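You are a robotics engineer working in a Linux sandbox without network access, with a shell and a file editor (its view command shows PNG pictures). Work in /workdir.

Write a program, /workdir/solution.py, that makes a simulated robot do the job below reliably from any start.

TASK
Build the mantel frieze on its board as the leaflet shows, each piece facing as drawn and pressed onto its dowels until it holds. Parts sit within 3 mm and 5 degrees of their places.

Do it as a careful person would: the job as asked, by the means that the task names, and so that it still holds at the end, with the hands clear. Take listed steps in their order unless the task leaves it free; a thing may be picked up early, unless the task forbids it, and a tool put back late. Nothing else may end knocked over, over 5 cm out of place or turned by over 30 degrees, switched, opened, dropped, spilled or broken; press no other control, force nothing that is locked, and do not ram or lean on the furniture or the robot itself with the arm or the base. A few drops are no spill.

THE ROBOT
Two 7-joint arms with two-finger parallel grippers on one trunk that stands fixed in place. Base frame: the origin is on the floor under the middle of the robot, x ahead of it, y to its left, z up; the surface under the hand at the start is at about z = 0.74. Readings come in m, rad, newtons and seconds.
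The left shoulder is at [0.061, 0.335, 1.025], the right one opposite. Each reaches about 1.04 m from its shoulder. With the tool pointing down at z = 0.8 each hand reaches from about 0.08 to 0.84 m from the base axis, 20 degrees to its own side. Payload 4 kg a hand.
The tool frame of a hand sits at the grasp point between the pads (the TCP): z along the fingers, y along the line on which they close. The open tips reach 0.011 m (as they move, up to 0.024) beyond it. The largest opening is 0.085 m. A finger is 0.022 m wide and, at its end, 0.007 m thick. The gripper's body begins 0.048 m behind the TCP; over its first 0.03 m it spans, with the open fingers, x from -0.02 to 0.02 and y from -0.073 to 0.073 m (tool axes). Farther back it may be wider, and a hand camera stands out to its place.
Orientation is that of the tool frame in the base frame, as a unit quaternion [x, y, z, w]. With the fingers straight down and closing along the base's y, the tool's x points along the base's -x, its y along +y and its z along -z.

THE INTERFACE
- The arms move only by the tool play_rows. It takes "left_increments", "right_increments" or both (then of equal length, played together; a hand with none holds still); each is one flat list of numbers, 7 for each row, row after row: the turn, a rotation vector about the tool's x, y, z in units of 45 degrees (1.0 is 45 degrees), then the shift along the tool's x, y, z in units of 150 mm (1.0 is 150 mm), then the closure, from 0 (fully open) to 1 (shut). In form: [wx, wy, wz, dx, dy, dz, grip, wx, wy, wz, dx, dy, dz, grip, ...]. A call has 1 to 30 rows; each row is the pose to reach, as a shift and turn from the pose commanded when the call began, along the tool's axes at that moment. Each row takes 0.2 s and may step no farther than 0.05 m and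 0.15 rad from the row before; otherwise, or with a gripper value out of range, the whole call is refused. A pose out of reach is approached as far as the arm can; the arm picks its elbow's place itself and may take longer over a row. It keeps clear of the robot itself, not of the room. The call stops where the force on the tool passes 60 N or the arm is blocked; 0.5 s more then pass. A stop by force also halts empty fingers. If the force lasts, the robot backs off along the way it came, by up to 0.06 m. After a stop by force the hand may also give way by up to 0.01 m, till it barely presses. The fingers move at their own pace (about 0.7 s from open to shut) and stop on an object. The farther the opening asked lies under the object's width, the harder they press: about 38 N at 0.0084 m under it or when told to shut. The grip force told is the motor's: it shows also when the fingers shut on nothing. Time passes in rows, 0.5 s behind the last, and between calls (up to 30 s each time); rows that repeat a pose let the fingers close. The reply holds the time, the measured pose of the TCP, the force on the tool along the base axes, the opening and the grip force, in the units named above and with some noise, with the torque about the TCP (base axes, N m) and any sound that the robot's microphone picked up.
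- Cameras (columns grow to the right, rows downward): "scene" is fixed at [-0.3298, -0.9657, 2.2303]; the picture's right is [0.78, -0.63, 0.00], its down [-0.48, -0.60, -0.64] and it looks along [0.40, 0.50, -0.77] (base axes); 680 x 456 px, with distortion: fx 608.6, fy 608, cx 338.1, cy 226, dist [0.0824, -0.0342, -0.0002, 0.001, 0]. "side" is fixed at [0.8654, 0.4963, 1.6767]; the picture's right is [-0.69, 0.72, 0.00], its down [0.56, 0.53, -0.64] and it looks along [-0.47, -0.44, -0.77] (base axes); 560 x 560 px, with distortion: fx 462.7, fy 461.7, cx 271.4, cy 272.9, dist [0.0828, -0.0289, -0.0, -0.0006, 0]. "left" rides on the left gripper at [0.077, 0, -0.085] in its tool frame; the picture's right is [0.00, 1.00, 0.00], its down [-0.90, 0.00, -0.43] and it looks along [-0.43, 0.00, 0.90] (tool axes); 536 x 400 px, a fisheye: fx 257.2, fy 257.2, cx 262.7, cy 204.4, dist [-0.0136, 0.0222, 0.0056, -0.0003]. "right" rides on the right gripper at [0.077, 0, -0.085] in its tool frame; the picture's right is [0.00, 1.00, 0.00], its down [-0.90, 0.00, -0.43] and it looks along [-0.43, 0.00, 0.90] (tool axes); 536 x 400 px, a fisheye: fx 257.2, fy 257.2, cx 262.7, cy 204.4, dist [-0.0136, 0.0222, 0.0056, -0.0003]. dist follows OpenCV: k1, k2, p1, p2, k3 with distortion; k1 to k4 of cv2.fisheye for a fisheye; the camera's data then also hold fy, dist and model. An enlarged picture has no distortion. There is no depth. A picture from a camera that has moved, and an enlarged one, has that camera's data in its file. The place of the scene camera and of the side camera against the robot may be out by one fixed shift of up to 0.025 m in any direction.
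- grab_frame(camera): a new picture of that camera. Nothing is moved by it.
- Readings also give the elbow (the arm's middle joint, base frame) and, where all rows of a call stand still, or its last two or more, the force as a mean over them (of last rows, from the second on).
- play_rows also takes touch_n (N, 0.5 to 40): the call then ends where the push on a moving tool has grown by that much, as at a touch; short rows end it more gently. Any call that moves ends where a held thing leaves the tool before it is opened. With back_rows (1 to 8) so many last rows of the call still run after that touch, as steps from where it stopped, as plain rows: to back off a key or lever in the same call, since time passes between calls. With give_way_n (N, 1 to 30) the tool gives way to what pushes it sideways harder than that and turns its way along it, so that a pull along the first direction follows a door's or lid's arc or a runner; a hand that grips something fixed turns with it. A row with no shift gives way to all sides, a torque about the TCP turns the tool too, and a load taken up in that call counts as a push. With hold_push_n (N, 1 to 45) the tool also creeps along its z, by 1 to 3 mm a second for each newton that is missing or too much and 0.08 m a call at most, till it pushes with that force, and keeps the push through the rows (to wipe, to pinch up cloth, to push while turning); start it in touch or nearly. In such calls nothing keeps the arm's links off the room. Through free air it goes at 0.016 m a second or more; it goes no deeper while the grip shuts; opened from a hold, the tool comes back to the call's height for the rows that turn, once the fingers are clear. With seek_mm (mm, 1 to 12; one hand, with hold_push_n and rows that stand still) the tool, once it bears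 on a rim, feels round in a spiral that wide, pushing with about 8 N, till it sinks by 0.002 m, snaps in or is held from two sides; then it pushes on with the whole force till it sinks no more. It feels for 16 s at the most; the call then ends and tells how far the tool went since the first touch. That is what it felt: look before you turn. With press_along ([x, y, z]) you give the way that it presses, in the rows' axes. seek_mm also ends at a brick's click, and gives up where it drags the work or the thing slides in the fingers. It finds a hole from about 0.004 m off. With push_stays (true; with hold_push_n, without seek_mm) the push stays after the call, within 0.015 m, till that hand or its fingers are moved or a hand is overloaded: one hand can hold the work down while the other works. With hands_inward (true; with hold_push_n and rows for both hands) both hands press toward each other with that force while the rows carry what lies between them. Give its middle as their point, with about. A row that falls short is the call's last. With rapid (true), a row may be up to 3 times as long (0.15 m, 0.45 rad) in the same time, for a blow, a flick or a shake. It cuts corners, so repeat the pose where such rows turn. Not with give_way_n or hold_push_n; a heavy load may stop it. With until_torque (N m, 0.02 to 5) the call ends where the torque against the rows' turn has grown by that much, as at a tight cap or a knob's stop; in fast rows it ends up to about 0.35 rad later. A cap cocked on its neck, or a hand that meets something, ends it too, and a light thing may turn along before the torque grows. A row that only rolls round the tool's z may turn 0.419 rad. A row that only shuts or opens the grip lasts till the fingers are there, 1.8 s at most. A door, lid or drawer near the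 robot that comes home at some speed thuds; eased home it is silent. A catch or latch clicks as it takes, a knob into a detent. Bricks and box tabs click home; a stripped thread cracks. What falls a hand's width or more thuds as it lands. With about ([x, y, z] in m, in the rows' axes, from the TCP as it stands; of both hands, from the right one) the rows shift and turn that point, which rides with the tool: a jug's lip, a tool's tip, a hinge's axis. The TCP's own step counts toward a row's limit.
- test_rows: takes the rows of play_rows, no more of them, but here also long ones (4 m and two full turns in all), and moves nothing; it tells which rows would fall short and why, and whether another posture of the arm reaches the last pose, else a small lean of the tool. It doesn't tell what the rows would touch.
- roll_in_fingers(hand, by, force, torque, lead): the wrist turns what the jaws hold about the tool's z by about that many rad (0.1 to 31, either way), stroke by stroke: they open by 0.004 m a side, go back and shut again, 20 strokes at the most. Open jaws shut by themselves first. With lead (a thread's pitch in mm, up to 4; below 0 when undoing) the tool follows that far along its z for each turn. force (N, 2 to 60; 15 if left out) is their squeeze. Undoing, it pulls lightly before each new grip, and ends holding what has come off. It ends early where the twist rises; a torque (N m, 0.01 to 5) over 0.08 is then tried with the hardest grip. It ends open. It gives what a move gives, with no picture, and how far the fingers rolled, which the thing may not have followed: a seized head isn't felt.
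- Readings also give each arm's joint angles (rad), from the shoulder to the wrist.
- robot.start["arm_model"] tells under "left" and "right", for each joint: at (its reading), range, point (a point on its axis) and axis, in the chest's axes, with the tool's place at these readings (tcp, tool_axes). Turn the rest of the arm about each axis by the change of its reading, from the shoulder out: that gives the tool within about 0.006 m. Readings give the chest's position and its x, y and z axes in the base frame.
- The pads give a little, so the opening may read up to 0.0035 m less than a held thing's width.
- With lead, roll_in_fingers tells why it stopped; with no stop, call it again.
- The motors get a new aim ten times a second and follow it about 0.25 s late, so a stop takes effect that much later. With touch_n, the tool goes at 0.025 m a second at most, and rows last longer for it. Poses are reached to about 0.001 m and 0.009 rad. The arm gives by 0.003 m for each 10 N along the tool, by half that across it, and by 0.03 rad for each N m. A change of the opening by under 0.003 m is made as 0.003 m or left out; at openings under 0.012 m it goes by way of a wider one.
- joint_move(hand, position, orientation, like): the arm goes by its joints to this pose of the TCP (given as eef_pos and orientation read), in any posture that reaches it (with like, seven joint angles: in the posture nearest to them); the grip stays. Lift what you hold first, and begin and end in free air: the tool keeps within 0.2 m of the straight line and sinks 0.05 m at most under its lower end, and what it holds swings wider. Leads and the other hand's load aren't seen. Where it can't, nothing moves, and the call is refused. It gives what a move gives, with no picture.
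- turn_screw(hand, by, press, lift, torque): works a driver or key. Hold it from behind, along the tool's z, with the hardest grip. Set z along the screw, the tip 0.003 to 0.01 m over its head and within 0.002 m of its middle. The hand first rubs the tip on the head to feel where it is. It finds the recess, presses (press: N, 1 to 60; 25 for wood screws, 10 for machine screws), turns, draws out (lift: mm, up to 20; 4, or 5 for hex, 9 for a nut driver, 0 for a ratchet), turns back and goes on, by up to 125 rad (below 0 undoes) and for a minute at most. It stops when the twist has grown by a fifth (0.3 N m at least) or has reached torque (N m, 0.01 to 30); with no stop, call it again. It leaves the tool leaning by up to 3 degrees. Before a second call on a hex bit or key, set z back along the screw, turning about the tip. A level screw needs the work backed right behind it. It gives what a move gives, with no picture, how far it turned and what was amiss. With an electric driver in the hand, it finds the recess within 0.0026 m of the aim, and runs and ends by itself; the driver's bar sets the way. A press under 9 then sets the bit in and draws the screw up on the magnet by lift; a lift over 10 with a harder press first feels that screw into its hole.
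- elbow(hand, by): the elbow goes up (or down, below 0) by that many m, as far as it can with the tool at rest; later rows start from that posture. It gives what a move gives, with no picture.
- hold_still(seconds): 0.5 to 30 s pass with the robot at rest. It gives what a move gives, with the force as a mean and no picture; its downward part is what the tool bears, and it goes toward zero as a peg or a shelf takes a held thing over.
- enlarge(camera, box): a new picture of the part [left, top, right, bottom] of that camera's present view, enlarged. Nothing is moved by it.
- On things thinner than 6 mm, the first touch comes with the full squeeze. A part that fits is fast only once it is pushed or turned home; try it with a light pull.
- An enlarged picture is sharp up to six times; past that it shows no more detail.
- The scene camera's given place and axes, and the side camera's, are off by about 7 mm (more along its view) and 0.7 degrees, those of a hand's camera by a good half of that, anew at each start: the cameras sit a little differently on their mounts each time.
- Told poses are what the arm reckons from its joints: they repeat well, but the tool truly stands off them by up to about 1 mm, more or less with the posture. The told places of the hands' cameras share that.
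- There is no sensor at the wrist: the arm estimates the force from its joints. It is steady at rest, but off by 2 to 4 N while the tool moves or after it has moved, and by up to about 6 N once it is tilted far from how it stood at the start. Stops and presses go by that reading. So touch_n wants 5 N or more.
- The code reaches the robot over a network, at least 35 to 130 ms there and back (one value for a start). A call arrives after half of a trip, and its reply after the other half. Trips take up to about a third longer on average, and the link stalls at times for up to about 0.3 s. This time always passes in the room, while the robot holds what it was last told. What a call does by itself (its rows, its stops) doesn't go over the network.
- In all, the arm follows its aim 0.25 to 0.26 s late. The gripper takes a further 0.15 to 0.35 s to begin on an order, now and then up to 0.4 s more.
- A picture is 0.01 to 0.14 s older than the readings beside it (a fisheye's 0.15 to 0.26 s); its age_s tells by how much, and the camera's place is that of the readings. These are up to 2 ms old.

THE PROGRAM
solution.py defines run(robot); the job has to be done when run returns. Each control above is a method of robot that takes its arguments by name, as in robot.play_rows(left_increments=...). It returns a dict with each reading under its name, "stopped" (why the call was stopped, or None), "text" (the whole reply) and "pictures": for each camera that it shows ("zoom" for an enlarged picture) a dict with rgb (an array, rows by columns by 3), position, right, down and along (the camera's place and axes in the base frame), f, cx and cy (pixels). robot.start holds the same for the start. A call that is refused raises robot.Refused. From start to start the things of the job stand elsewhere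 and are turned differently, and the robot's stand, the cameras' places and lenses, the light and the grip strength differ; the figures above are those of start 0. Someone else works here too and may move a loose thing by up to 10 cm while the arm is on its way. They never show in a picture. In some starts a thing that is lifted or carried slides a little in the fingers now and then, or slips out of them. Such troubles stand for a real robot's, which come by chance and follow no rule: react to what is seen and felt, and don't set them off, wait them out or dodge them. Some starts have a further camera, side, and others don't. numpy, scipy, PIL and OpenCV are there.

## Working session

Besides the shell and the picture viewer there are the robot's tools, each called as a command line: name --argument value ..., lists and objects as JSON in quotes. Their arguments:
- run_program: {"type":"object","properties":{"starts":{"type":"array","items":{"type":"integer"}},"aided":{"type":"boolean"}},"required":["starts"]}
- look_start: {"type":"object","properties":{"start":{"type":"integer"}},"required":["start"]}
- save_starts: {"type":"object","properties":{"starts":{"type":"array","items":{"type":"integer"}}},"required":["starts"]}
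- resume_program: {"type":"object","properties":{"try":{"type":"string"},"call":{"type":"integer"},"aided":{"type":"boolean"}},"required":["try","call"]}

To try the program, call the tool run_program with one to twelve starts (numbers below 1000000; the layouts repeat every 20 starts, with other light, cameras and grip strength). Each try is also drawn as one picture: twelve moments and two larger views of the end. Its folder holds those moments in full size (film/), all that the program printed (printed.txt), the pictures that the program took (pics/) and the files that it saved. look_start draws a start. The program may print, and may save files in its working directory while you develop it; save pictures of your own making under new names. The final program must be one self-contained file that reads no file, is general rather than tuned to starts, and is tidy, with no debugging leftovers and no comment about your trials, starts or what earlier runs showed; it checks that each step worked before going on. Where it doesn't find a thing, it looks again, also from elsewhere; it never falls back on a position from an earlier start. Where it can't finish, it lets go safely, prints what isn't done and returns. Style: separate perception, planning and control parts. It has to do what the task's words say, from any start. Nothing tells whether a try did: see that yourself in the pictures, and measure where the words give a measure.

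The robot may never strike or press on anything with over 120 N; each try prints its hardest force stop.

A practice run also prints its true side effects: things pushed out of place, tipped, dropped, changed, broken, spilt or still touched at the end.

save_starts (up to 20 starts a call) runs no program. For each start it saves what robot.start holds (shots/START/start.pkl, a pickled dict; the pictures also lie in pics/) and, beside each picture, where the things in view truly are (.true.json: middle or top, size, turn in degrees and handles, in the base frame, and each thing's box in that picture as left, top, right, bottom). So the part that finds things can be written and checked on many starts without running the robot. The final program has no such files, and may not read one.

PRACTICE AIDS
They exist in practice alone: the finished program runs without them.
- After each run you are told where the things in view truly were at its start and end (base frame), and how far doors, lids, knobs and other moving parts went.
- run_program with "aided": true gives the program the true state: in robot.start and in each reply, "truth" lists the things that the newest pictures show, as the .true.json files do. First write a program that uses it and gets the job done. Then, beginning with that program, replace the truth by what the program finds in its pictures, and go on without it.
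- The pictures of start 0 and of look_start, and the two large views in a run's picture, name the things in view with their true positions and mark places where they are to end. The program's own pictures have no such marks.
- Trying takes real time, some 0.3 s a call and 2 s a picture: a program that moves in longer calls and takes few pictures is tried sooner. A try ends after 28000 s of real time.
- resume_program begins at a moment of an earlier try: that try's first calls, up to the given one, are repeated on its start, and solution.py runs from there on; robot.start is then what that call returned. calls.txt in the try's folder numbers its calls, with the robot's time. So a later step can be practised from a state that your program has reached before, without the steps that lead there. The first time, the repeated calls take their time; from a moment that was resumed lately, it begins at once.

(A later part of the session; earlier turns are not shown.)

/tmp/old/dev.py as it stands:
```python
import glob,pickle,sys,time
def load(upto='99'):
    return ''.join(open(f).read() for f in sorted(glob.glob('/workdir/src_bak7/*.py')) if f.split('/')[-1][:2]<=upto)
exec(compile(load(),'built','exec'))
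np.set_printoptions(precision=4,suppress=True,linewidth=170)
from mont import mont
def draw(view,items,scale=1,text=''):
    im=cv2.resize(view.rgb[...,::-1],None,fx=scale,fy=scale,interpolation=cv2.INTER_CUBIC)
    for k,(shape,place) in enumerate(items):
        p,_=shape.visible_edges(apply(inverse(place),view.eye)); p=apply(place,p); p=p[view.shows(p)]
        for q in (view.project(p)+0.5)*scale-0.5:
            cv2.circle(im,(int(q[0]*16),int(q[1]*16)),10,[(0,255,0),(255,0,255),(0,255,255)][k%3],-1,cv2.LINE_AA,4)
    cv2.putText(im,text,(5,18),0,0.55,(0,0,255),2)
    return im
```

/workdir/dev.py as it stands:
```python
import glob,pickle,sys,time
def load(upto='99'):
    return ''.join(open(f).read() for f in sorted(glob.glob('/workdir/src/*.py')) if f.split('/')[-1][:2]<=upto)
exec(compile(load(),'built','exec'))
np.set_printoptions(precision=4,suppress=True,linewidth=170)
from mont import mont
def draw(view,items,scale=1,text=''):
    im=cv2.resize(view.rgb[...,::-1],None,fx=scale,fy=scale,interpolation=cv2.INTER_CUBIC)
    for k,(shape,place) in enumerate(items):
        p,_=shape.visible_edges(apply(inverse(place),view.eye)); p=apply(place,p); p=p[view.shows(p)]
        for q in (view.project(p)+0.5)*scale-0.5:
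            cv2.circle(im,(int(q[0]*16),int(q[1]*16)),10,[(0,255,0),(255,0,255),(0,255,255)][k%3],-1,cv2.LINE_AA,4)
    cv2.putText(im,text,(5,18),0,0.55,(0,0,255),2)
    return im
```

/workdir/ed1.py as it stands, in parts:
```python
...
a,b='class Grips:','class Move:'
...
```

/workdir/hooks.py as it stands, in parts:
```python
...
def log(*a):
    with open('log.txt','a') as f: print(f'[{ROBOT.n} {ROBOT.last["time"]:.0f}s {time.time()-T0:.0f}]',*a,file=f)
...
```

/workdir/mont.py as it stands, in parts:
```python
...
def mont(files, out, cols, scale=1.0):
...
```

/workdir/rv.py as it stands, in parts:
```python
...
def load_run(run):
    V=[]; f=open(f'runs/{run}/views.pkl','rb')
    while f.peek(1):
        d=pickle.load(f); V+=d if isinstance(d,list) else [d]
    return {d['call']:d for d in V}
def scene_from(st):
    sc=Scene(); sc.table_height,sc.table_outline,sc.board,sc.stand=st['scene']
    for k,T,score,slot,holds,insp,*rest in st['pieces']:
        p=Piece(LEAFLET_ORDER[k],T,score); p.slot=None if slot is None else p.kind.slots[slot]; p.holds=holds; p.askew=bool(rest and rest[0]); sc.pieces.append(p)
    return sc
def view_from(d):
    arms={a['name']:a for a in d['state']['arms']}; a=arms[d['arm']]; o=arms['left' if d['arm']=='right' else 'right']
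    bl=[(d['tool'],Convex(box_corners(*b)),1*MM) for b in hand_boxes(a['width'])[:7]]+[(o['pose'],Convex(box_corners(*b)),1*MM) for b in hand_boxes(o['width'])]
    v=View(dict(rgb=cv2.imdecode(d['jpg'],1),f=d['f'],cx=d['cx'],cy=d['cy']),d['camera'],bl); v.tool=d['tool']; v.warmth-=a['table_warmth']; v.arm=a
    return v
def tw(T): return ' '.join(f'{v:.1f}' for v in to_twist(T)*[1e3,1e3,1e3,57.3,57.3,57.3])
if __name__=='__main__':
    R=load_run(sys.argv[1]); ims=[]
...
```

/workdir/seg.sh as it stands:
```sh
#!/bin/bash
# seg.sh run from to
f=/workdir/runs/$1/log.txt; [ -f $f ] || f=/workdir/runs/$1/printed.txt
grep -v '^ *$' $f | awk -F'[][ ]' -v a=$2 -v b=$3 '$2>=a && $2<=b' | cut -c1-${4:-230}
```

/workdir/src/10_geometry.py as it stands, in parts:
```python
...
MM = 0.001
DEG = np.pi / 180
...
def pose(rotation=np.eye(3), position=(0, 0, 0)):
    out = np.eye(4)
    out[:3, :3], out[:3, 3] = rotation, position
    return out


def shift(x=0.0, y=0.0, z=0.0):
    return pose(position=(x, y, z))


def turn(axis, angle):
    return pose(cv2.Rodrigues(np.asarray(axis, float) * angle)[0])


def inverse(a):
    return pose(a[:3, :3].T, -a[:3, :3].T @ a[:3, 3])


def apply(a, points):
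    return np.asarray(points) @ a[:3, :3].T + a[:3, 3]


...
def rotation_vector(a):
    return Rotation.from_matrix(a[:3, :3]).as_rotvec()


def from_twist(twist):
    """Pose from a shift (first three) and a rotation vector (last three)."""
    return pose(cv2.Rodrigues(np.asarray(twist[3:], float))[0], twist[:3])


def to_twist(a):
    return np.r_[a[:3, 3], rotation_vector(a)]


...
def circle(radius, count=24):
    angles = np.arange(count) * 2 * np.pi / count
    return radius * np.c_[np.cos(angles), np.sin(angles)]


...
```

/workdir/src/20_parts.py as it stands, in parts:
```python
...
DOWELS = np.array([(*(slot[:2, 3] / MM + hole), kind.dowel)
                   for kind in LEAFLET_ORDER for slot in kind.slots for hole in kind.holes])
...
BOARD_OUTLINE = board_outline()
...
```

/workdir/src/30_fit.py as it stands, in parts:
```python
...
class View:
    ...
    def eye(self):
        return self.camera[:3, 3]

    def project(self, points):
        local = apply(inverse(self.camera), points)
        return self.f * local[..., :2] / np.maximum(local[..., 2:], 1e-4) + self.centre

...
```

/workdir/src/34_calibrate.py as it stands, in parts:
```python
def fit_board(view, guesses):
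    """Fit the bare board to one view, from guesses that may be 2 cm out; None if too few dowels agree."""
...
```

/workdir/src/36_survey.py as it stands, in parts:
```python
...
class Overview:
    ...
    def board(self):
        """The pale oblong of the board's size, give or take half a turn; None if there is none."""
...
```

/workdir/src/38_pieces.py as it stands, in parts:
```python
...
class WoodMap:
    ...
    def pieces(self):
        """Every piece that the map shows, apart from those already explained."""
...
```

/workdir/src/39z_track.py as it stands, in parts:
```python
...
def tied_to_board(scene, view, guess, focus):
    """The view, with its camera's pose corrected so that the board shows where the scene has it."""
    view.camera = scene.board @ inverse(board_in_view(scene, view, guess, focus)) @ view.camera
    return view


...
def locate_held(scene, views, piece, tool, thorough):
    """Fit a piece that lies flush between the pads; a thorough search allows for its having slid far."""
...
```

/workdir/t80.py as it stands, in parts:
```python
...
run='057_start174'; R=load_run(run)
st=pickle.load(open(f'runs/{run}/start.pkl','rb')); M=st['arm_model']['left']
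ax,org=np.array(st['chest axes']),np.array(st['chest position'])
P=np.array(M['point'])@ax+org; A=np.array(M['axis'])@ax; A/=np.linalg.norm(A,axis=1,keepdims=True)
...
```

```bash
cd /workdir && ./seg.sh 057_start174 640 912 170 | grep -v "release\|refresh\|checkpoint\|! stopped\|board rise\|profile" | cut -c1-175 | head -75; grep -n "failures" src/*.py
```

```text
[646 1555s 1445] holes 642 True dark0(0.372,0.244,-180) 0.84 was dark0(0.372,0.244,-180) 0.84
[646 1555s 1445] MOVE dark band right w14 tilt 0/0 to [ 0.56  -0.     0.758] slot q [-1.265  0.354 -0.651]
[650 1568s 1449] track True 0.54 -0.1 -1.9 -0.1 -0.1 0.0 0.3
[654 1575s 1451]   picked w14.0 [ 0.4  3.3 -2.2]
[655 1576s 1452] SETBACK the dark band slipped out of the fingers [21.9, 0.0]
[665 1600s 1464] holes 661 True dark0(0.369,0.245,-180) 0.82 was dark0(0.369,0.245,-180) 0.82
[665 1600s 1464] MOVE dark band right w14 tilt 0/0 to [ 0.56  -0.     0.758] slot q [-1.035  0.311 -0.328]
[669 1614s 1469] track True 0.28 1.7 -1.9 -0.0 0.0 0.0 0.5
[673 1620s 1471]   picked w14.0 [ 0.6  2.6 -2.5]
[678 1630s 1478]   held 0.65 slide -1.1 0.1 -0.1 -0.0 -0.7 -0.0 | at -2.0 1.4 31.3 0.7 -0.1 -0.2 |  B 0.4 -0.2 0.2 0.0 -0.0 -0.1 B -0.6 1.2 1.3 -0.1 -0.1 -0.1
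[682 1635s 1481]   held 0.67 slide -0.1 -0.0 -0.4 0.1 -0.1 -0.1 | at -2.8 0.4 10.9 0.1 0.0 0.3 |  B 0.4 -0.4 0.3 0.1 -0.0 -0.1 B -0.6 1.0 1.2 -0.1 -0.1 -0.0
[685 1637s 1484]   held 0.71 slide 0.5 0.0 0.4 -0.0 0.2 -0.0 | at -0.1 -0.5 10.2 0.0 -0.0 -0.1 |  B 0.4 -0.4 0.5 0.1 -0.0 -0.1 B -0.6 1.2 1.3 -0.1 -0.1 -0.1
[689 1645s 1488]   slide STUCK  800.7:-6,-2,13 800.7:-3,1,9 800.7:-3,0,10
[691 1645s 1490]   held 0.65 slide 0.4 -0.0 -0.1 -0.1 0.0 0.0 | at 0.3 -0.2 8.0 0.2 -0.1 -0.0 |  B 0.2 -0.2 0.3 0.1 -0.0 -0.2 B -0.5 1.0 1.2 -0.0 -0.1 -0.0
[694 1647s 1493]   held 0.69 slide -0.4 -0.0 -0.1 -0.0 -0.1 0.2 | at -0.2 0.1 10.4 0.4 -0.0 -0.1 |  B 0.2 -0.3 0.3 0.1 -0.0 -0.1 B -0.6 1.1 1.3 -0.1 -0.1 -0.1
[697 1649s 1496]   held 0.72 slide 0.0 0.0 0.1 0.1 0.1 -0.1 | at 0.1 -0.5 10.7 -0.0 -0.3 -0.0 |  B 0.6 -0.3 0.5 0.1 -0.0 -0.0 B -0.7 1.2 1.3 -0.1 -0.1 -0.1
[701 1657s 1500]   slide STUCK  800.6:-4,-2,14 800.6:-1,1,9 800.6:-3,-1,10
[703 1657s 1502]   held 0.66 slide 0.2 -0.0 -0.2 0.0 -0.3 -0.1 | at 0.5 -0.0 8.2 0.4 0.0 0.0 |  B 0.3 -0.1 0.3 0.1 -0.0 -0.1 B -0.6 1.0 1.0 -0.0 -0.1 0.0
[706 1659s 1505]   held 0.69 slide 0.4 0.0 0.2 0.0 0.1 -0.1 | at 0.5 0.2 10.4 0.3 0.0 0.1 |  B 0.5 -0.5 0.4 0.1 -0.0 -0.1 B -0.6 1.2 1.3 -0.1 -0.1 -0.1
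[709 1661s 1508]   held 0.68 slide -0.3 -0.0 -0.1 0.0 0.1 -0.1 | at 0.5 0.3 10.5 0.3 0.0 0.1 |  B 0.5 -0.3 0.4 0.1 -0.0 -0.1 B -0.6 1.1 1.3 -0.1 -0.1 -0.1
[712 1663s 1511]   held 0.68 slide 0.0 -0.0 -0.0 -0.0 0.1 -0.1 | at -0.3 -0.7 11.1 -0.4 0.1 0.1 |  B 0.5 -0.3 0.1 0.1 -0.0 -0.1 B -0.6 1.1 1.3 -0.1 -0.1 -0.0
[716 1671s 1515]   slide STUCK  800.7:0,1,-2 800.6:-1,0,8 800.6:-1,0,8
[718 1671s 1517]   held 0.67 slide 0.1 0.0 -0.1 0.0 -0.2 0.1 | at 0.1 0.0 8.1 0.3 -0.1 0.0 |  B 0.7 -0.3 0.3 0.1 -0.0 -0.1 B -0.5 1.1 1.2 -0.0 -0.1 -0.0
[721 1673s 1519]   held 0.69 slide 0.1 -0.0 0.2 0.0 -0.0 0.1 | at -0.9 0.5 10.3 0.5 0.0 -0.0 |  B 0.5 -0.2 0.2 0.1 -0.0 -0.1 B -0.6 1.3 1.3 -0.1 -0.1 -0.1
[724 1676s 1522]   held 0.69 slide 0.0 0.0 -0.1 0.0 0.2 -0.2 | at 0.3 -0.0 10.4 0.4 0.0 0.0 |  B 0.3 -0.2 0.3 0.1 -0.0 -0.1 B -0.7 1.3 1.3 -0.1 -0.1 -0.1
[728 1684s 1526]   slide STUCK  800.6:-3,-0,11 800.6:-2,-0,8 800.6:-3,1,8
[730 1684s 1528]   held 0.67 slide 0.3 -0.0 -0.1 0.0 -0.1 0.0 | at -0.4 -0.2 8.0 0.3 0.0 0.0 |  B 0.5 -0.4 0.4 0.1 -0.0 -0.0 B -0.6 1.1 1.1 -0.1 -0.1 -0.0
[733 1686s 1531]   held 0.68 slide -0.4 0.0 -0.0 0.0 0.0 0.0 | at -0.2 -0.1 10.9 0.1 0.0 0.1 |  B 0.6 -0.3 0.2 0.1 -0.0 -0.1 B -0.6 1.1 1.3 -0.1 -0.1 -0.1
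[733 1686s 1531] SETBACK the dark band does not go onto its dowels [21.9, 14.0]
[749 1728s 1551] holes 745 True dark0(0.374,0.249,180) 0.84 was dark0(0.374,0.249,180) 0.84
[749 1728s 1551] MOVE dark band left w14 tilt 0/0 to [ 0.56  -0.     0.758] slot q [-0.576  0.874  0.712]
[752 1734s 1554] track True 0.10 -3.4 1.9 0.0 -0.0 -0.0 1.9
[756 1740s 1556]   picked w14.0 [-0.3  0.2 -1.5]
[761 1751s 1564]   held 0.70 slide -2.4 -0.0 -6.5 -0.1 -1.0 -0.4 | at 3.1 -2.9 34.5 -0.8 -0.4 0.6 |  B -1.6 0.4 0.1 -0.0 0.0 0.1 B 1.0 -0.2 0.2 -0.1 0.0 0.0
[765 1755s 1568]   held 0.55 slide -3.4 -0.0 -2.2 -0.1 -1.2 0.1 | at -3.3 -3.8 13.1 -1.0 -0.1 -0.6 |  B -1.4 0.1 0.1 -0.0 0.0 0.2 B 1.0 -0.5 0.1 -0.1 -0.1 0.0
[765 1755s 1568] SETBACK the dark band has slid too far in the fingers [14.0, 21.9]
[779 1787s 1584] holes 777 True dark0(0.732,0.295,0) 0.52 was dark0(0.732,0.295,0) 0.52
[779 1787s 1584] MOVE dark band left w14 tilt 0/0 to [0.555 0.    0.76 ] slot q [-0.478  1.227  0.56 ]
[782 1796s 1588] track True 0.68 -0.6 1.9 -0.5 -0.0 -0.0 -0.0
[786 1802s 1590]   picked w14.0 [-0.5  0.2 -0.3]
[791 1812s 1597]   held 0.63 slide 2.4 -0.4 -2.8 -0.1 0.2 -0.4 | at -1.7 -3.2 32.7 -0.3 -0.2 0.7 |  B -0.7 -0.1 0.3 -0.0 -0.0 -0.2 B 1.0 -0.6 0.2 -0.1 0.0 0.1
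[795 1817s 1601]   held 0.70 slide 0.7 -0.0 -2.0 -0.2 -0.2 -0.1 | at -1.8 -0.6 12.9 0.5 0.2 0.2 |  B -0.6 -0.3 0.2 -0.0 0.0 -0.1 B 0.9 -0.6 0.3 -0.1 -0.1 0.1
[795 1817s 1601] SETBACK the dark band has slid too far in the fingers [14.0, 21.9]
[809 1849s 1616] holes 807 True dark0(0.731,0.290,-0) 0.62 was dark0(0.731,0.290,-0) 0.62
[809 1849s 1616] MOVE dark band left w14 tilt 0/0 to [ 0.556 -0.     0.761] slot q [-0.443  1.236  0.651]
[812 1857s 1619] track True 0.69 0.4 -1.9 -0.5 0.0 0.0 0.0
[816 1864s 1621]   picked w14.0 [-0.6  0.3  0.2]
[821 1874s 1628]   held 0.67 slide -0.4 -0.7 -3.2 -0.1 0.6 -0.1 | at -0.2 -0.5 33.9 -0.5 0.2 0.3 |  B -1.0 -0.1 0.4 -0.0 0.0 -0.2 B 1.0 -0.6 0.2 -0.0 0.0 0.1
[825 1878s 1631]   held 0.77 slide 1.2 -0.0 -1.1 -0.0 0.3 0.0 | at -3.1 -0.7 11.4 -0.4 -0.1 -0.2 |  B -0.8 -0.5 0.4 -0.0 -0.0 -0.2 B 0.9 -0.7 0.4 -0.1 -0.1 0.1
[825 1878s 1631] SETBACK the dark band has slid too far in the fingers [14.0, 21.9]
[839 1910s 1647] holes 837 True dark0(0.731,0.291,-1) 0.69 was dark0(0.731,0.291,-1) 0.69
[839 1910s 1647] MOVE dark band left w14 tilt 0/0 to [ 0.555 -0.     0.761] slot q [-0.431  1.248  0.714]
[842 1916s 1649] track True 0.71 0.7 1.9 -0.8 0.1 -0.0 0.0
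[846 1922s 1651]   picked w14.0 [-1.3  0.8 -1.9]
[851 1933s 1658]   held 0.69 slide -3.7 0.1 -5.7 -0.2 -1.2 -0.2 | at -3.2 -4.7 36.8 -1.1 -0.2 -0.1 |  B -1.1 0.4 -0.6 -0.0 0.0 0.1 B 1.0 -0.6 0.3 -0.0 0.0 0.1
[855 1937s 1662]   held 0.70 slide -0.3 -0.2 0.4 -0.1 -0.8 0.2 | at -1.5 -1.0 11.4 -1.0 0.2 -0.2 |  B -1.4 0.2 0.1 -0.0 0.0 0.1 B 1.0 -0.7 0.5 -0.1 -0.1 0.1
[855 1937s 1662] SETBACK the dark band has slid too far in the fingers [14.0, 21.9]
[869 1968s 1678] holes 867 True dark0(0.731,0.294,0) 0.47 was dark0(0.731,0.294,0) 0.47
[869 1968s 1679] MOVE dark band left w14 tilt 0/0 to [0.555 0.    0.761] slot q [-0.454  1.244  0.651]
[872 1975s 1681] track True 0.74 0.7 1.9 -0.8 0.1 -0.0 0.0
[876 1981s 1683]   picked w14.0 [-0.6  0.2 -2.1]
[881 1992s 1691]   held 0.67 slide -4.1 -0.0 -3.1 -0.1 -1.5 -0.3 | at -3.0 -5.4 35.7 -1.8 -0.3 0.2 |  B -1.1 0.0 -0.6 -0.0 0.0 0.2 B 1.1 -0.5 0.1 -0.1 0.0 0.1
[885 1996s 1694]   held 0.69 slide -0.1 -0.1 0.6 -0.2 -0.8 -0.1 | at -1.6 -1.0 11.3 -1.1 -0.2 -0.2 |  B -1.3 0.2 -0.0 -0.0 0.0 0.1 B 1.1 -0.7 0.1 -0.1 -0.0 0.1
[888 1998s 1697]   held 0.72 slide -0.1 0.0 -1.5 -0.1 -1.0 0.1 | at -0.5 -0.8 12.5 -0.9 -0.0 -0.4 |  B -1.3 0.3 -0.0 -0.0 0.0 0.1 B 1.0 -0.6 0.1 -0.1 -0.1 0.1
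[891 2000s 1700]   held 0.72 slide 0.5 -0.0 -0.0 -0.1 -0.4 0.2 | at -0.4 -0.3 12.3 -0.8 0.1 -0.3 |  B -1.3 0.3 0.1 -0.0 0.0 0.1 B 1.0 -0.6 0.1 -0.1 -0.1 0.1
[894 2002s 1702]   held 0.72 slide 0.6 -0.0 -0.1 -0.1 -0.6 0.2 | at -0.2 0.1 12.3 -0.6 0.2 -0.2 |  B -1.4 0.2 0.1 -0.0 0.0 0.1 B 1.0 -0.6 0.1 -0.1 -0.1 0.1
[898 2010s 1707]   slide STUCK  802.3:-1,1,-0 802.2:-6,4,9 802.2:-4,3,8
[900 2010s 1709]   held 0.62 slide 0.8 0.1 -0.9 0.1 -0.6 -0.0 | at -0.5 0.6 12.4 -0.6 0.2 0.1 |  B -1.3 0.4 0.1 -0.0 0.0 0.1 B 1.1 -0.6 0.2 -0.1 -0.1 0.1
[903 2012s 1711]   held 0.62 slide -0.2 -0.0 0.3 -0.1 -0.6 -0.1 | at -0.4 0.4 14.0 -1.0 0.2 -0.0 |  B -1.3 0.3 -0.1 -0.0 0.0 0.2 B 1.0 -0.6 0.1 -0.1 -0.0 0.1
[903 2012s 1712] SETBACK the dark band has slid too far in the fingers [14.0, 21.9]
[903 2012s 1712] GIVEUP the dark band has slid too far in the fingers
src/45_plan.py:102:        self.failures = []      # (arm, tool pose) that did not work
src/45_plan.py:110:        for failed, tool in self.failures:
src/70_job.py:24:            self.planner.failures.append((arm, goal))
src/70_job.py:293:            self.planner.failures.append((arm, tool))
src/70_job.py:297:            self.planner.failures.append((arm, tool))
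src/70_job.py:473:            self.planner.failures.append((arm, over(0) @ arm.hold))
```

```bash
cd /workdir && sed -n 1,215p src/45_plan.py
```

```text
# ======================================================================================
# Planning, part 2: grips, and the moves that bring a piece to its place
# ======================================================================================

FINGER_SLACK = 8 * MM       # the fingers open this much wider than the piece
LIFT = shift(z=46 * MM)     # every grip must also be in reach this far up
STAND_OFF = shift(z=-0.1)   # along the tool: from where a hand comes in to take over from the other
STEEPEST = 62 * DEG         # the most that a gripping hand may lean
CLEAR_SIGHT = np.array([-np.sin(7 * DEG), 0, np.cos(7 * DEG)])      # from the camera, past the fingers
VIEWING_ATTITUDES = np.array([hand_pose((0, 0, 0), yaw * DEG, pitch * DEG) @ turn(EX, roll * DEG)
                              for yaw in range(0, 360, 15) for pitch in range(-57, 44, 10)
                              for roll in range(-40, 41, 10)])


def tilt_of(tools):
    return np.arccos(np.clip(-tools[..., 2, 2], -1, 1))


def fingertips_on(point, yaw, pitch):
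    """The tool's pose when its shut fingertips bear on this point of a level face."""
    tool = hand_pose((0, 0, 0), yaw, pitch)
    return shift(*point - tool[:3, :3] @ (0.011 * np.sign(pitch), 0, finger_reach(0.0))) @ tool


class Grips:
    """The ways to hold one kind of piece: tool poses in the piece's frame, widths and costs.
    The cost is infinite for a grip that will not do for lifting."""

    def __init__(self, kind):
        self.groups, poses, costs = [], [], []
        for axis, extra in kind.pinches.items():
            width = kind.high[axis] - kind.low[axis]
            tools, cost = self._across(kind, axis, width)
            if not len(tools):
                continue
            throat = finger_reach(width) - (0.052 if width < 0.035 else 0.046)
            knuckles = (-0.019, -width / 2, -0.06), (0.019, width / 2, throat)
            palm = Boxes([(np.eye(4), [*hand_boxes(width)[6:], knuckles])])
            free = palm.gaps(tools, Boxes([(np.eye(4), kind.boxes)]), 5 * MM) > 3 * MM
            self.groups.append((width, len(poses) + np.arange(free.sum())))
            poses.extend(tools[free])
            costs.extend(cost[free] + extra)
        self.poses, self.costs = np.array(poses), np.array(costs)
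        self.widths = np.concatenate([np.full(len(members), width) for width, members in self.groups])

    @staticmethod
    def _across(kind, axis, width):
        """Grips that close along this axis; they cost more the less they cover and the farther off centre."""
        closing, first, second = np.roll(np.eye(3), -axis, 0)
        low, high = np.clip(kind.boxes[0], -0.06, 0.06)
        low[axis] = high[axis] = kind.middle[axis]
        face = np.array(list(itertools.product(*[np.arange(a + 0.5 * MM, b, MM) if b > a else [a]
                                                 for a, b in zip(low, high)])))
        floors = np.unique([-rest[2, :3].round(6) + 0.0 for rest in kind.all_rests], axis=0)
        angles, gaps = np.arange(0, 360, 10), [1.7, 5.5, 10, 18, 27]        # gaps: under the fingertips
        offsets = [0] if kind is ROSETTE else [0, 3.5, -3.5, 7, -7, 12, -12, 18, -18]
        if kind.is_long:
            angles, gaps = np.arange(0, 360, 7.5), gaps + [8.7, 14, 29]
            offsets = [0, 6, -6, 12, -12, 19, -19, 27, -27]
        tools, costs = [], []
        for angle, offset in itertools.product(angles * DEG, offsets):
            along = np.cos(angle) * first + np.sin(angle) * second
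            across = np.cross(closing, along)
            line = (low + high) / 2 + offset * MM * across
            drops = [((kind.hull.corners @ down).max() - line @ down - 0.011 * abs(across @ down), down)
                     for down in floors if along @ down > np.cos(STEEPEST)]
            depths = {round((drop - gap * MM) / (along @ down), 4) for drop, down in drops for gap in gaps}
            for depth in depths:
                tip = line + depth * along
                behind = (tip - face) @ along
                held = (np.abs((face - tip) @ across) < 0.011) & (behind > 0) & (behind < 0.036)
                if held.sum() < (70 if kind.is_long else 40):
                    continue
                lever = face[held].mean(0) - kind.middle
                cost = (2.0 * max(1 - held.sum() / 240, 0) ** 1.5
                        + (lever[1] / 0.016 if kind.is_long else np.linalg.norm(lever) / 0.018) ** 2)
                on_slope = kind is CORNICE and axis == 2 and (face[held, 0] > CORNICE_CREST).sum() < 8
                for side in (1, -1) if cost < 2.5 else ():
                    axes = np.c_[side * across, side * closing, along]
                    tools.append(pose(axes, tip - finger_reach(width) * along))
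                    costs.append(np.inf if on_slope else cost + 2.5 * (held.sum() < 70))
        return np.array(tools), np.array(costs)


class Move:
    """One arm takes a piece from one pose to another: a slot, a spot on the table, or the other hand."""

    def __init__(self, piece, arm, start, hold, width, goal, slot):
        self.piece, self.arm, self.start, self.goal, self.slot = piece, arm, start, goal, slot
        self.hold, self.width = hold, width     # the tool's pose in the piece's frame; the width gripped
        self.onward = None                      # the other hand's move


class Planner:
    """Chooses grips, moves and poses of the hands, from the scene as it is believed to be."""

    REGRIP_COST = 2.5

    def __init__(self, scene, arms):
        self.scene, self.arms = scene, arms
        self.grips = {kind: Grips(kind) for kind in LEAFLET_ORDER}
        self.failures = []      # (arm, tool pose) that did not work

    def _other(self, arm):
        return self.arms[1 - self.arms.index(arm)]

    def _strain(self, arm, tools, lifts=(np.eye(4), LIFT)):
        """The arm's strain at these poses, and a penalty near those that have failed."""
        strain = np.mean([arm.reach.strain(lift @ tools) for lift in lifts], 0)
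        for failed, tool in self.failures:
            if failed is arm:
                strain = strain + 2.0 * ((np.linalg.norm(tools[..., :3, 3] - tool[:3, 3], axis=-1) < 0.03)
                                         & ((tools[..., :3, :3] * tool[:3, :3]).sum((-1, -2)) > 2.85))
        return strain

    def _rate(self, grips, places, obstacles=None, easy_tilt=38 * DEG):
        """Cost of each arm and grip at each of these poses, which differ only by level moves."""
        costs = np.full((len(places), len(self.arms), len(grips.poses)), np.inf, np.float32)
        for width, members in grips.groups:
            hand = Boxes([(np.eye(4), hand_boxes(width, FINGER_SLACK))])
            tools = places[0] @ grips.poses[members]
            clear = hand.lowest(tools) > self.scene.table_height + 1.0 * MM
            members = members[clear & (tilt_of(tools) < STEEPEST)]
            tools = np.array(places)[:, None] @ grips.poses[members]
            cost = np.stack([self._strain(arm, tools) for arm in self.arms], 1)
            cost += (tilt_of(tools[0]) / easy_tilt) ** 2
            if obstacles is not None:
                in_reach = np.isfinite(cost).any(1)
                gaps = np.zeros(in_reach.shape)
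                gaps[in_reach] = hand.gaps(tools[in_reach], obstacles, 5 * MM)
                cost += np.where(gaps < 1.0 * MM, np.inf, 0.5 * (1 - gaps / (5 * MM)) ** 2)[:, None]
            costs[:, :, members] = cost
        return costs.reshape(len(places), -1)

    def _rolls(self, grips, places):
        """The wrist's roll for each arm and grip at each of these poses."""
        tools = np.array(places)[:, None] @ grips.poses
        return np.concatenate([arm.reach.posture(tools)[3] for arm in self.arms], 1)

    def _spots(self, piece, obstacles):
        """Free spots on the table: some that both arms reach best, some roomy ones near the piece,
        and for a strip those in the narrow lanes straight ahead.  Those near the table's edge cost more."""
        points = Grid(self.scene.table_outline.min(0), self.scene.table_outline.max(0), 0.015,
                      self.scene.table_height + 0.008).points.reshape(-1, 3)
        local = np.einsum("pni,nij->pnj", points[:, None] - obstacles.middles, obstacles.axes)
        room = np.linalg.norm(np.maximum(np.abs(local) - obstacles.halves, 0), axis=2).min(1)
        inside = self.scene.inside_table(points)
        room, brink = np.minimum(room, inside - 0.015), np.maximum(0.2 - inside, 0)
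        stretch = np.array([np.hypot(*(points - arm.reach.shoulder).T[:2]) for arm in self.arms])
        detour = np.linalg.norm(points - piece.middle, axis=1)
        wishes = [(stretch.max(0), 0.04, 0.03), (stretch.max(0), 0.07, 0.05),
                  (detour + np.abs(stretch.min(0) - 0.5) + 2 * brink, 0.06, 0.06)]
        extras = 1.5 * detour + np.maximum(0.08 - room, 0) / 0.06 + brink / 0.08
        if piece.kind.is_long:
            wishes.append((np.abs(points[:, 1]), 0.02, 0.014))
        spots = []
        for order, least, spacing in wishes:
            order = np.where(room > least, order, np.inf)
            for _ in range(12):
                best = order.argmin()
                if np.isfinite(order[best]):
                    spots.append((points[best], extras[best]))
                    order[np.linalg.norm(points - points[best], axis=1) < spacing] = np.inf
        return spots

    def _stages(self, piece, obstacles, rests):
        """Poses to set a piece down in, with their costs: one pair of arrays for each way to rest."""
        kind, spots = piece.kind, self._spots(piece, obstacles)
        body, yaws = Boxes([(np.eye(4), kind.boxes)]), heading(self.scene.board) + np.arange(12) * 30 * DEG
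        for rest in rests if spots else ():
            places = np.array([shift(*spot[:2], self.scene.table_height) @ turn(EZ, yaw) @ rest
                               for spot, _ in spots for yaw in yaws])
            corners = np.swapaxes(places[:, :3, :3] @ kind.hull.corners.T, 1, 2) + places[:, None, :3, 3]
            on_table = self.scene.inside_table(corners).min(1) > 0.015
            free = on_table & (body.gaps(places, obstacles, 0.02) > 0.012)
            if free.any():
                yield places[free], np.repeat([extra for _, extra in spots], 12)[free]

    def clearance(self, arm, places):
        """Room round the hand that lets go of its load at each of these poses."""
        hand = Boxes([(np.eye(4), hand_boxes(arm.width, FINGER_SLACK))])
        return hand.gaps(places @ arm.hold, self.scene.obstacles(without=arm.load), 5 * MM)

    def resting_place(self, arm):
        """A pose on the table in which the arm can leave its load as it now holds it, or None."""
        piece, hand = arm.load, Boxes([(np.eye(4), hand_boxes(arm.width, FINGER_SLACK))])
        tools = np.array(piece.kind.all_rests) @ arm.hold
        rest = piece.kind.all_rests[np.argmin(tilt_of(tools) + np.maximum(-hand.lowest(tools), 0) / (5 * MM))]
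        for places, costs in self._stages(piece, self.scene.obstacles(without=piece), [rest]):
            tools = places @ arm.hold
            costs = costs + self._strain(arm, tools) + 0.4 * turn_between(arm.aim, tools)
            costs[self.clearance(arm, places) < 3 * MM] = np.inf
            if np.isfinite(costs.min()):
                return places[costs.argmin()]
        return None

    def _takings(self, piece, obstacles):
        """Cost of each arm and grip at the piece as it lies, with a row for each of its symmetries."""
        grips = self.grips[piece.kind]
        costs = [self._rate(grips, [piece.pose @ symmetry], obstacles) for symmetry in piece.kind.symmetries]
        return np.concatenate(costs) + np.tile(grips.costs, len(self.arms))

    def _move(self, piece, takings, choice, goal, slot=None):
        grips = self.grips[piece.kind]
        arm, grip = divmod(choice, len(grips.poses))
        start = piece.pose @ piece.kind.symmetries[takings[:, choice].argmin()]
        return Move(piece, self.arms[arm], start, grips.poses[grip], grips.widths[grip], goal, slot)

    def crowding(self, piece):
        """The loose pieces that lie close to this one, the closest first."""
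        body = Boxes([(np.eye(4), piece.kind.boxes)])
        gaps = {other: body.gaps(piece.pose[None], Boxes([(other.pose, other.kind.boxes)]), 0.06)[0]
                for other in self.scene.loose if other is not piece}
        return sorted((other for other in gaps if gaps[other] < 0.04), key=gaps.get)
```

```bash
cd /workdir && cat > t81.py <<'EOF'
from rv import *
run='057_start174'; R=load_run(run); ims=[]
for c in eval(sys.argv[1]):
    d=R[c]; v=view_from(d); v2=view_from(R[c+1]); sc=scene_from(R[c+1]['state']); i=[x for x in d['load'] if x is not None][0]; p=sc.pieces[i]
    end = p.middle + p.pose[:3, 1] * 0.19 * np.sign(p.pose[1, 1] * v2.arm['side'])
    v2=tied_to_board(sc,v2,v2.arm['board'],end)
    f=locate_held(sc,[v,v2],p,v.tool,False)
    print(c,f.support,tw(inverse(sc.board)@f.pose))
    for w in (v,v2):
        im=draw(w,[(p.kind.shape,f.pose),(BOARD_OUTLINE,sc.board)]+[(o.kind.shape,o.pose) for o in sc.placed],1.5,str(c))
        for q in w.project(apply(sc.board,np.c_[DOWELS[:,:2]*MM,np.zeros(len(DOWELS))])): cv2.circle(im,(int((q[0]+.5)*1.5),int((q[1]+.5)*1.5)),2,(0,0,255),-1)
        ims.append(im)
mont(ims,'v/a.png',2,1)
EOF
python3 t81.py "[690]"; grep -n "^BAND" -A4 src/20_parts.py; grep -n "DOWEL" src/20_parts.py | head -4
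```

```text
690 0.645481296047755 -50.0 -0.2 8.4 0.2 -0.1 -0.0
139:BAND = Kind("dark band", strip_shape([(-7, 21), (-6, 22), (6, 22), (7, 21)]),
140-            boxes=[((-7, -215, 0), (7, 215, 22))],
141-            downs=[-EZ, EX, EZ], pinches={0: 0, 2: 0.5}, crown=(0, 0, 22),
142-            holes=[(0, -120), (0, 120)], dowel=THIN_DOWEL, row=-50.3, columns=(0,), turns=2, away=-1,
143-            is_dark=True)
11:DOWEL_HEIGHT = 8.1
13:THICK_DOWEL, THIN_DOWEL = 3.8, 2.85
133:               holes=[(-18, 0), (18, 0)], dowel=THICK_DOWEL, row=-7.7, columns=COLUMNS)
137:               holes=[(0, 0)], dowel=THICK_DOWEL, row=-7.7, columns=(120, 0, -120), turns=12,
```

View /workdir/v/a.png

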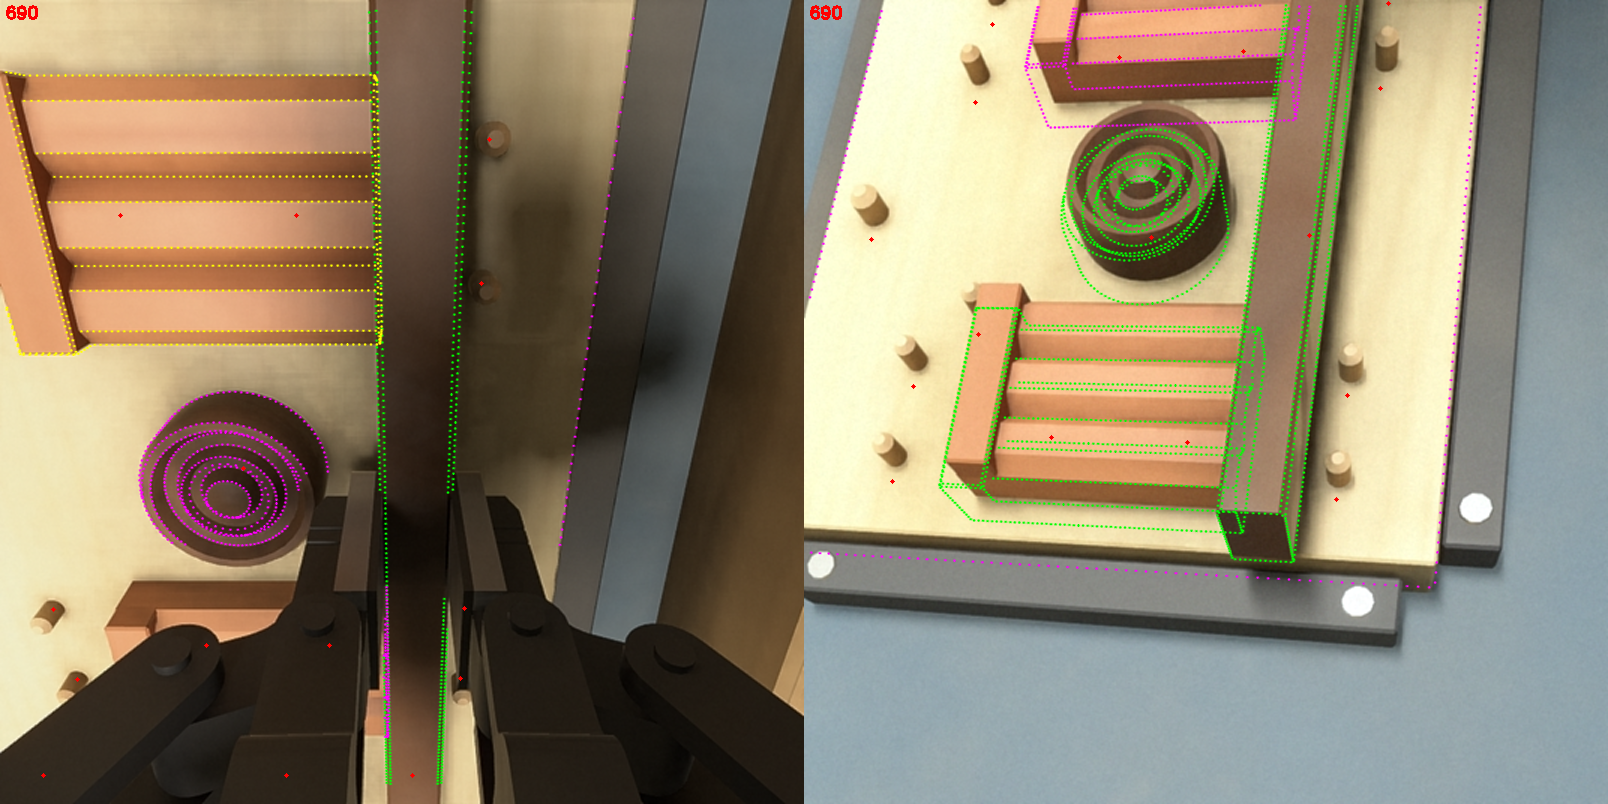

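```bash
cd /workdir && cat > t82.py <<'EOF'
from rv import *
def chain(st,arm):
    M=st['arm_model'][arm]; ax,org=np.array(st['chest axes']),np.array(st['chest position'])
    P=np.array(M['point'])@ax+org; A=np.array(M['axis'])@ax; A/=np.linalg.norm(A,axis=1,keepdims=True)
    def G(q):
        T=np.eye(4)
        for p,a,d in zip(P,A,q-np.array(M['at'])): T=T@shift(*p)@turn(a,d)@shift(*-p)
        return T
    return G
def data(run,arm):
    f=f'/tmp/cal_{run}_{arm}.pkl'
    import os
    if os.path.exists(f): return pickle.load(open(f,'rb'))
    R=load_run(run); C=[c for c in sorted(R) if c<60 and R[c]['state']['scene'][2] is not None and R[c]['state']['scene'][1] is None and R[c]['arm']==arm]
    views=[view_from(R[c]) for c in C]; fits=[fit_board(v,[R[C[-1]]['state']['scene'][2]]) for v,c in zip(views,C)]
    D=[(v.tool,inverse(v.camera)@f.pose,f.covariance,v.arm['joints']) for v,f in zip(views,fits) if f]
    out=(D,views[0].arm['mount'],R[C[-1]]['state']['scene'][2]); pickle.dump(out,open(f,'wb')); return out
def solve(D,mount,board,G,sig,pos=0.25*MM,rot=0.001):
    sc=np.diag(np.repeat([pos,rot],3)**2); W=[np.linalg.cholesky(np.linalg.inv(d[2]+sc)).T for d in D]; B=[inverse(G(d[3]))@d[0] for d in D]
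    def misses(x):
        cam,place=mount@from_twist(x[:6]),board@from_twist(x[6:12])
        pri=[x[:3]/(6*MM),x[3:6]/0.02,rotation_vector(place)[:2]/0.002,x[12:]/sig]
        return np.concatenate([w@to_twist(inverse(place)@G(d[3]+x[12:])@b@cam@d[1]) for d,w,b in zip(D,W,B)]+pri)
    r=least_squares(misses,np.zeros(19),x_scale=MM)
    J=r.jac; ev=-r.cost-0.5*np.linalg.slogdet(J.T@J)[1]-7*np.log(sig)+sum(np.linalg.slogdet(w)[1] for w in W)
    return r,ev
if __name__=='__main__':
  for spec in sys.argv[1:]:
    run,arm=spec.split(':'); st=pickle.load(open(f'runs/{run}/start.pkl','rb')); G=chain(st,arm); D,mount,board=data(run,arm); print(spec)
    for sig in (0.0001,0.03,0.1,0.3,1):
        r,ev=solve(D,mount,board,G,sig*DEG,0.1*MM,0.0006)
        print(f'  {sig} ev {ev:.0f} rms {np.sqrt(np.mean(r.fun[:6*len(D)]**2)):.2f}',(r.x[12:]/DEG).round(2),'mount',tw(from_twist(r.x[:6])),'| board',tw(board@from_twist(r.x[6:12])))
EOF
python3 t82.py 057_start174:left 057_start174:right 053_start142:left 053_start139:left 052_start138:right 057_start173:left 057_start170:left
```

```text
057_start174:left
  0.0001 ev -56 rms 3.54 [-0. -0.  0.  0.  0.  0. -0.] mount 0.0 -2.5 -3.2 -0.4 0.6 -0.3 | board 606.4 -0.1 759.5 -0.0 0.3 -0.2
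  0.03 ev 22 rms 2.18 [-0.   -0.14  0.21  0.05 -0.03 -0.   -0.  ] mount 0.3 -1.6 -3.6 -0.3 0.6 -0.5 | board 607.4 1.9 760.3 0.0 0.2 -0.0
  0.1 ev 96 rms 0.92 [-0.   -0.36  0.42  0.13 -0.17 -0.26 -0.  ] mount 0.5 -1.9 -1.9 -0.2 0.6 -0.5 | board 609.1 2.0 759.7 -0.0 0.0 0.1
  0.3 ev 116 rms 0.60 [ 0.   -0.45  0.49  0.18 -0.24 -0.43 -0.04] mount 0.6 -2.4 -0.6 -0.2 0.6 -0.4 | board 609.9 1.4 759.0 -0.1 -0.1 0.0
  1 ev 113 rms 0.58 [-0.   -0.46  0.5   0.19 -0.25 -0.46 -0.23] mount 0.8 -2.5 -0.4 -0.2 0.5 -0.2 | board 610.0 1.3 758.9 -0.1 -0.1 0.0
057_start174:right
  0.0001 ev 122 rms 0.88 [-0.  0. -0.  0. -0.  0.  0.] mount -1.1 1.2 6.7 -0.2 0.2 -0.1 | board 609.7 0.0 757.8 0.0 -0.2 0.1
  0.03 ev 127 rms 0.57 [-0.    0.02 -0.    0.04 -0.02  0.03 -0.  ] mount -1.1 1.4 6.3 -0.2 0.2 -0.0 | board 609.1 -0.1 757.9 -0.0 -0.1 0.0
  0.1 ev 126 rms 0.49 [ 0.    0.06 -0.    0.04 -0.    0.09 -0.  ] mount -1.1 1.7 5.8 -0.2 0.2 0.0 | board 608.7 -0.5 758.0 -0.0 -0.0 -0.0
  0.3 ev 121 rms 0.48 [ 0.    0.08 -0.    0.03  0.01  0.12  0.  ] mount -1.1 1.8 5.6 -0.2 0.2 0.0 | board 608.6 -0.7 758.0 -0.0 -0.0 -0.0
  1 ev 115 rms 0.48 [ 0.    0.09 -0.    0.03  0.01  0.12  0.01] mount -1.1 1.8 5.5 -0.2 0.2 0.1 | board 608.6 -0.8 758.0 -0.0 -0.0 -0.0
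053_start142:left
  0.0001 ev 67 rms 2.12 [-0. -0.  0. -0. -0. -0. -0.] mount 3.0 3.8 6.8 -0.1 -0.1 -0.2 | board 559.1 -50.1 758.1 -0.1 -0.0 0.2
  0.03 ev 79 rms 1.75 [-0.   -0.03  0.01 -0.07 -0.08  0.   -0.  ] mount 2.9 3.6 7.2 -0.2 -0.1 -0.1 | board 559.6 -50.7 758.4 -0.2 -0.1 0.1
  0.1 ev 86 rms 1.61 [ 0.   -0.05  0.03 -0.13 -0.13  0.02 -0.  ] mount 2.9 3.5 7.3 -0.2 -0.2 -0.1 | board 560.0 -50.9 758.8 -0.2 -0.1 0.1
  0.3 ev 83 rms 1.61 [ 0.   -0.04  0.04 -0.15 -0.14  0.04 -0.01] mount 2.9 3.5 7.2 -0.2 -0.2 -0.1 | board 560.1 -50.8 758.9 -0.2 -0.1 0.1
  1 ev 77 rms 1.61 [-0.   -0.04  0.04 -0.16 -0.14  0.04 -0.05] mount 3.0 3.6 7.2 -0.2 -0.2 -0.0 | board 560.1 -50.8 758.9 -0.2 -0.1 0.1
053_start139:left
  0.0001 ev 84 rms 1.81 [ 0.  0. -0. -0.  0. -0.  0.] mount -0.6 4.2 11.6 0.0 -0.0 -0.1 | board 559.3 99.3 757.2 -0.1 -0.0 0.2
  0.03 ev 107 rms 1.01 [ 0.    0.03 -0.07 -0.03  0.1  -0.01  0.  ] mount -0.7 4.0 11.5 0.0 -0.0 0.1 | board 559.4 99.0 757.2 -0.1 -0.1 0.0
  0.1 ev 119 rms 0.59 [-0.    0.06 -0.16 -0.04  0.19  0.08  0.  ] mount -0.9 4.1 10.6 0.0 -0.0 0.1 | board 558.9 99.0 758.1 -0.0 -0.1 -0.1
  0.3 ev 118 rms 0.56 [ 0.    0.08 -0.19 -0.06  0.22  0.13  0.  ] mount -0.9 4.3 10.2 0.0 -0.0 0.1 | board 558.7 99.1 758.5 -0.0 -0.1 -0.1
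  1 ev 112 rms 0.56 [ 0.    0.09 -0.19 -0.06  0.22  0.14  0.03] mount -1.0 4.3 10.1 0.0 -0.0 0.0 | board 558.6 99.1 758.6 -0.0 -0.0 -0.1
052_start138:right
  0.0001 ev 93 rms 1.65 [ 0. -0.  0.  0.  0.  0.  0.] mount -3.1 -0.7 -6.2 0.1 0.0 -0.8 | board 608.8 -50.2 758.2 0.1 0.0 -0.1
  0.03 ev 107 rms 1.11 [-0.   -0.07  0.09  0.01 -0.02  0.01  0.  ] mount -3.3 -0.3 -6.4 0.1 0.0 -0.7 | board 609.2 -51.2 758.6 0.1 0.0 -0.2
  0.1 ev 119 rms 0.66 [ 0.   -0.16  0.21  0.02 -0.08 -0.07  0.  ] mount -3.4 -0.3 -5.8 0.2 0.0 -0.7 | board 610.0 -51.6 758.4 0.1 -0.1 -0.2
  0.3 ev 118 rms 0.59 [ 0.   -0.2   0.25  0.02 -0.11 -0.13  0.04] mount -3.4 -0.5 -5.3 0.2 -0.0 -0.7 | board 610.4 -51.5 758.0 0.1 -0.1 -0.2
  1 ev 113 rms 0.58 [ 0.   -0.2   0.25  0.02 -0.11 -0.15  0.26] mount -3.1 -0.6 -5.2 0.2 -0.1 -0.5 | board 610.5 -51.5 758.0 0.1 -0.1 -0.2
057_start173:left
  0.0001 ev 131 rms 0.53 [-0.  0. -0.  0. -0.  0. -0.] mount -3.6 0.0 2.6 -0.1 -0.2 -0.3 | board 609.1 -50.3 758.3 -0.1 -0.1 -0.1
  0.03 ev 130 rms 0.50 [-0.    0.01  0.    0.   -0.    0.02 -0.  ] mount -3.6 0.1 2.5 -0.1 -0.2 -0.3 | board 608.9 -50.2 758.3 -0.1 -0.1 -0.1
  0.1 ev 127 rms 0.46 [-0.    0.04  0.01 -0.02  0.01  0.07 -0.  ] mount -3.6 0.3 2.1 -0.1 -0.2 -0.3 | board 608.8 -49.9 758.5 -0.0 -0.0 -0.1
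  0.3 ev 123 rms 0.45 [ 0.    0.06  0.01 -0.04  0.02  0.1  -0.03] mount -3.6 0.4 1.9 -0.1 -0.2 -0.3 | board 608.7 -49.7 758.5 -0.0 -0.0 -0.1
  1 ev 116 rms 0.45 [-0.    0.06  0.01 -0.04  0.02  0.11 -0.17] mount -3.4 0.4 1.9 -0.1 -0.3 -0.2 | board 608.7 -49.7 758.5 -0.0 -0.0 -0.1
057_start170:left
  0.0001 ev 112 rms 1.23 [-0. -0.  0. -0.  0. -0. -0.] mount -3.2 1.6 -1.3 0.1 0.6 -0.4 | board 658.3 -50.9 756.8 -0.1 0.1 0.0
  0.03 ev 119 rms 0.83 [ 0.   -0.03  0.08 -0.02 -0.02  0.   -0.  ] mount -3.1 1.7 -1.4 0.1 0.5 -0.4 | board 658.9 -50.4 757.2 -0.1 0.1 0.1
  0.1 ev 123 rms 0.60 [-0.   -0.07  0.14 -0.04 -0.07  0.   -0.  ] mount -3.1 1.8 -1.3 0.1 0.5 -0.4 | board 659.4 -50.2 757.7 -0.1 0.0 0.1
  0.3 ev 120 rms 0.59 [-0.   -0.09  0.16 -0.04 -0.08  0.   -0.04] mount -3.1 1.7 -1.3 0.1 0.5 -0.3 | board 659.6 -50.2 757.9 -0.1 0.0 0.1
  1 ev 114 rms 0.59 [-0.   -0.1   0.16 -0.04 -0.08  0.   -0.24] mount -2.8 1.7 -1.3 0.2 0.4 -0.2 | board 659.6 -50.2 758.0 -0.1 0.0 0.1
```

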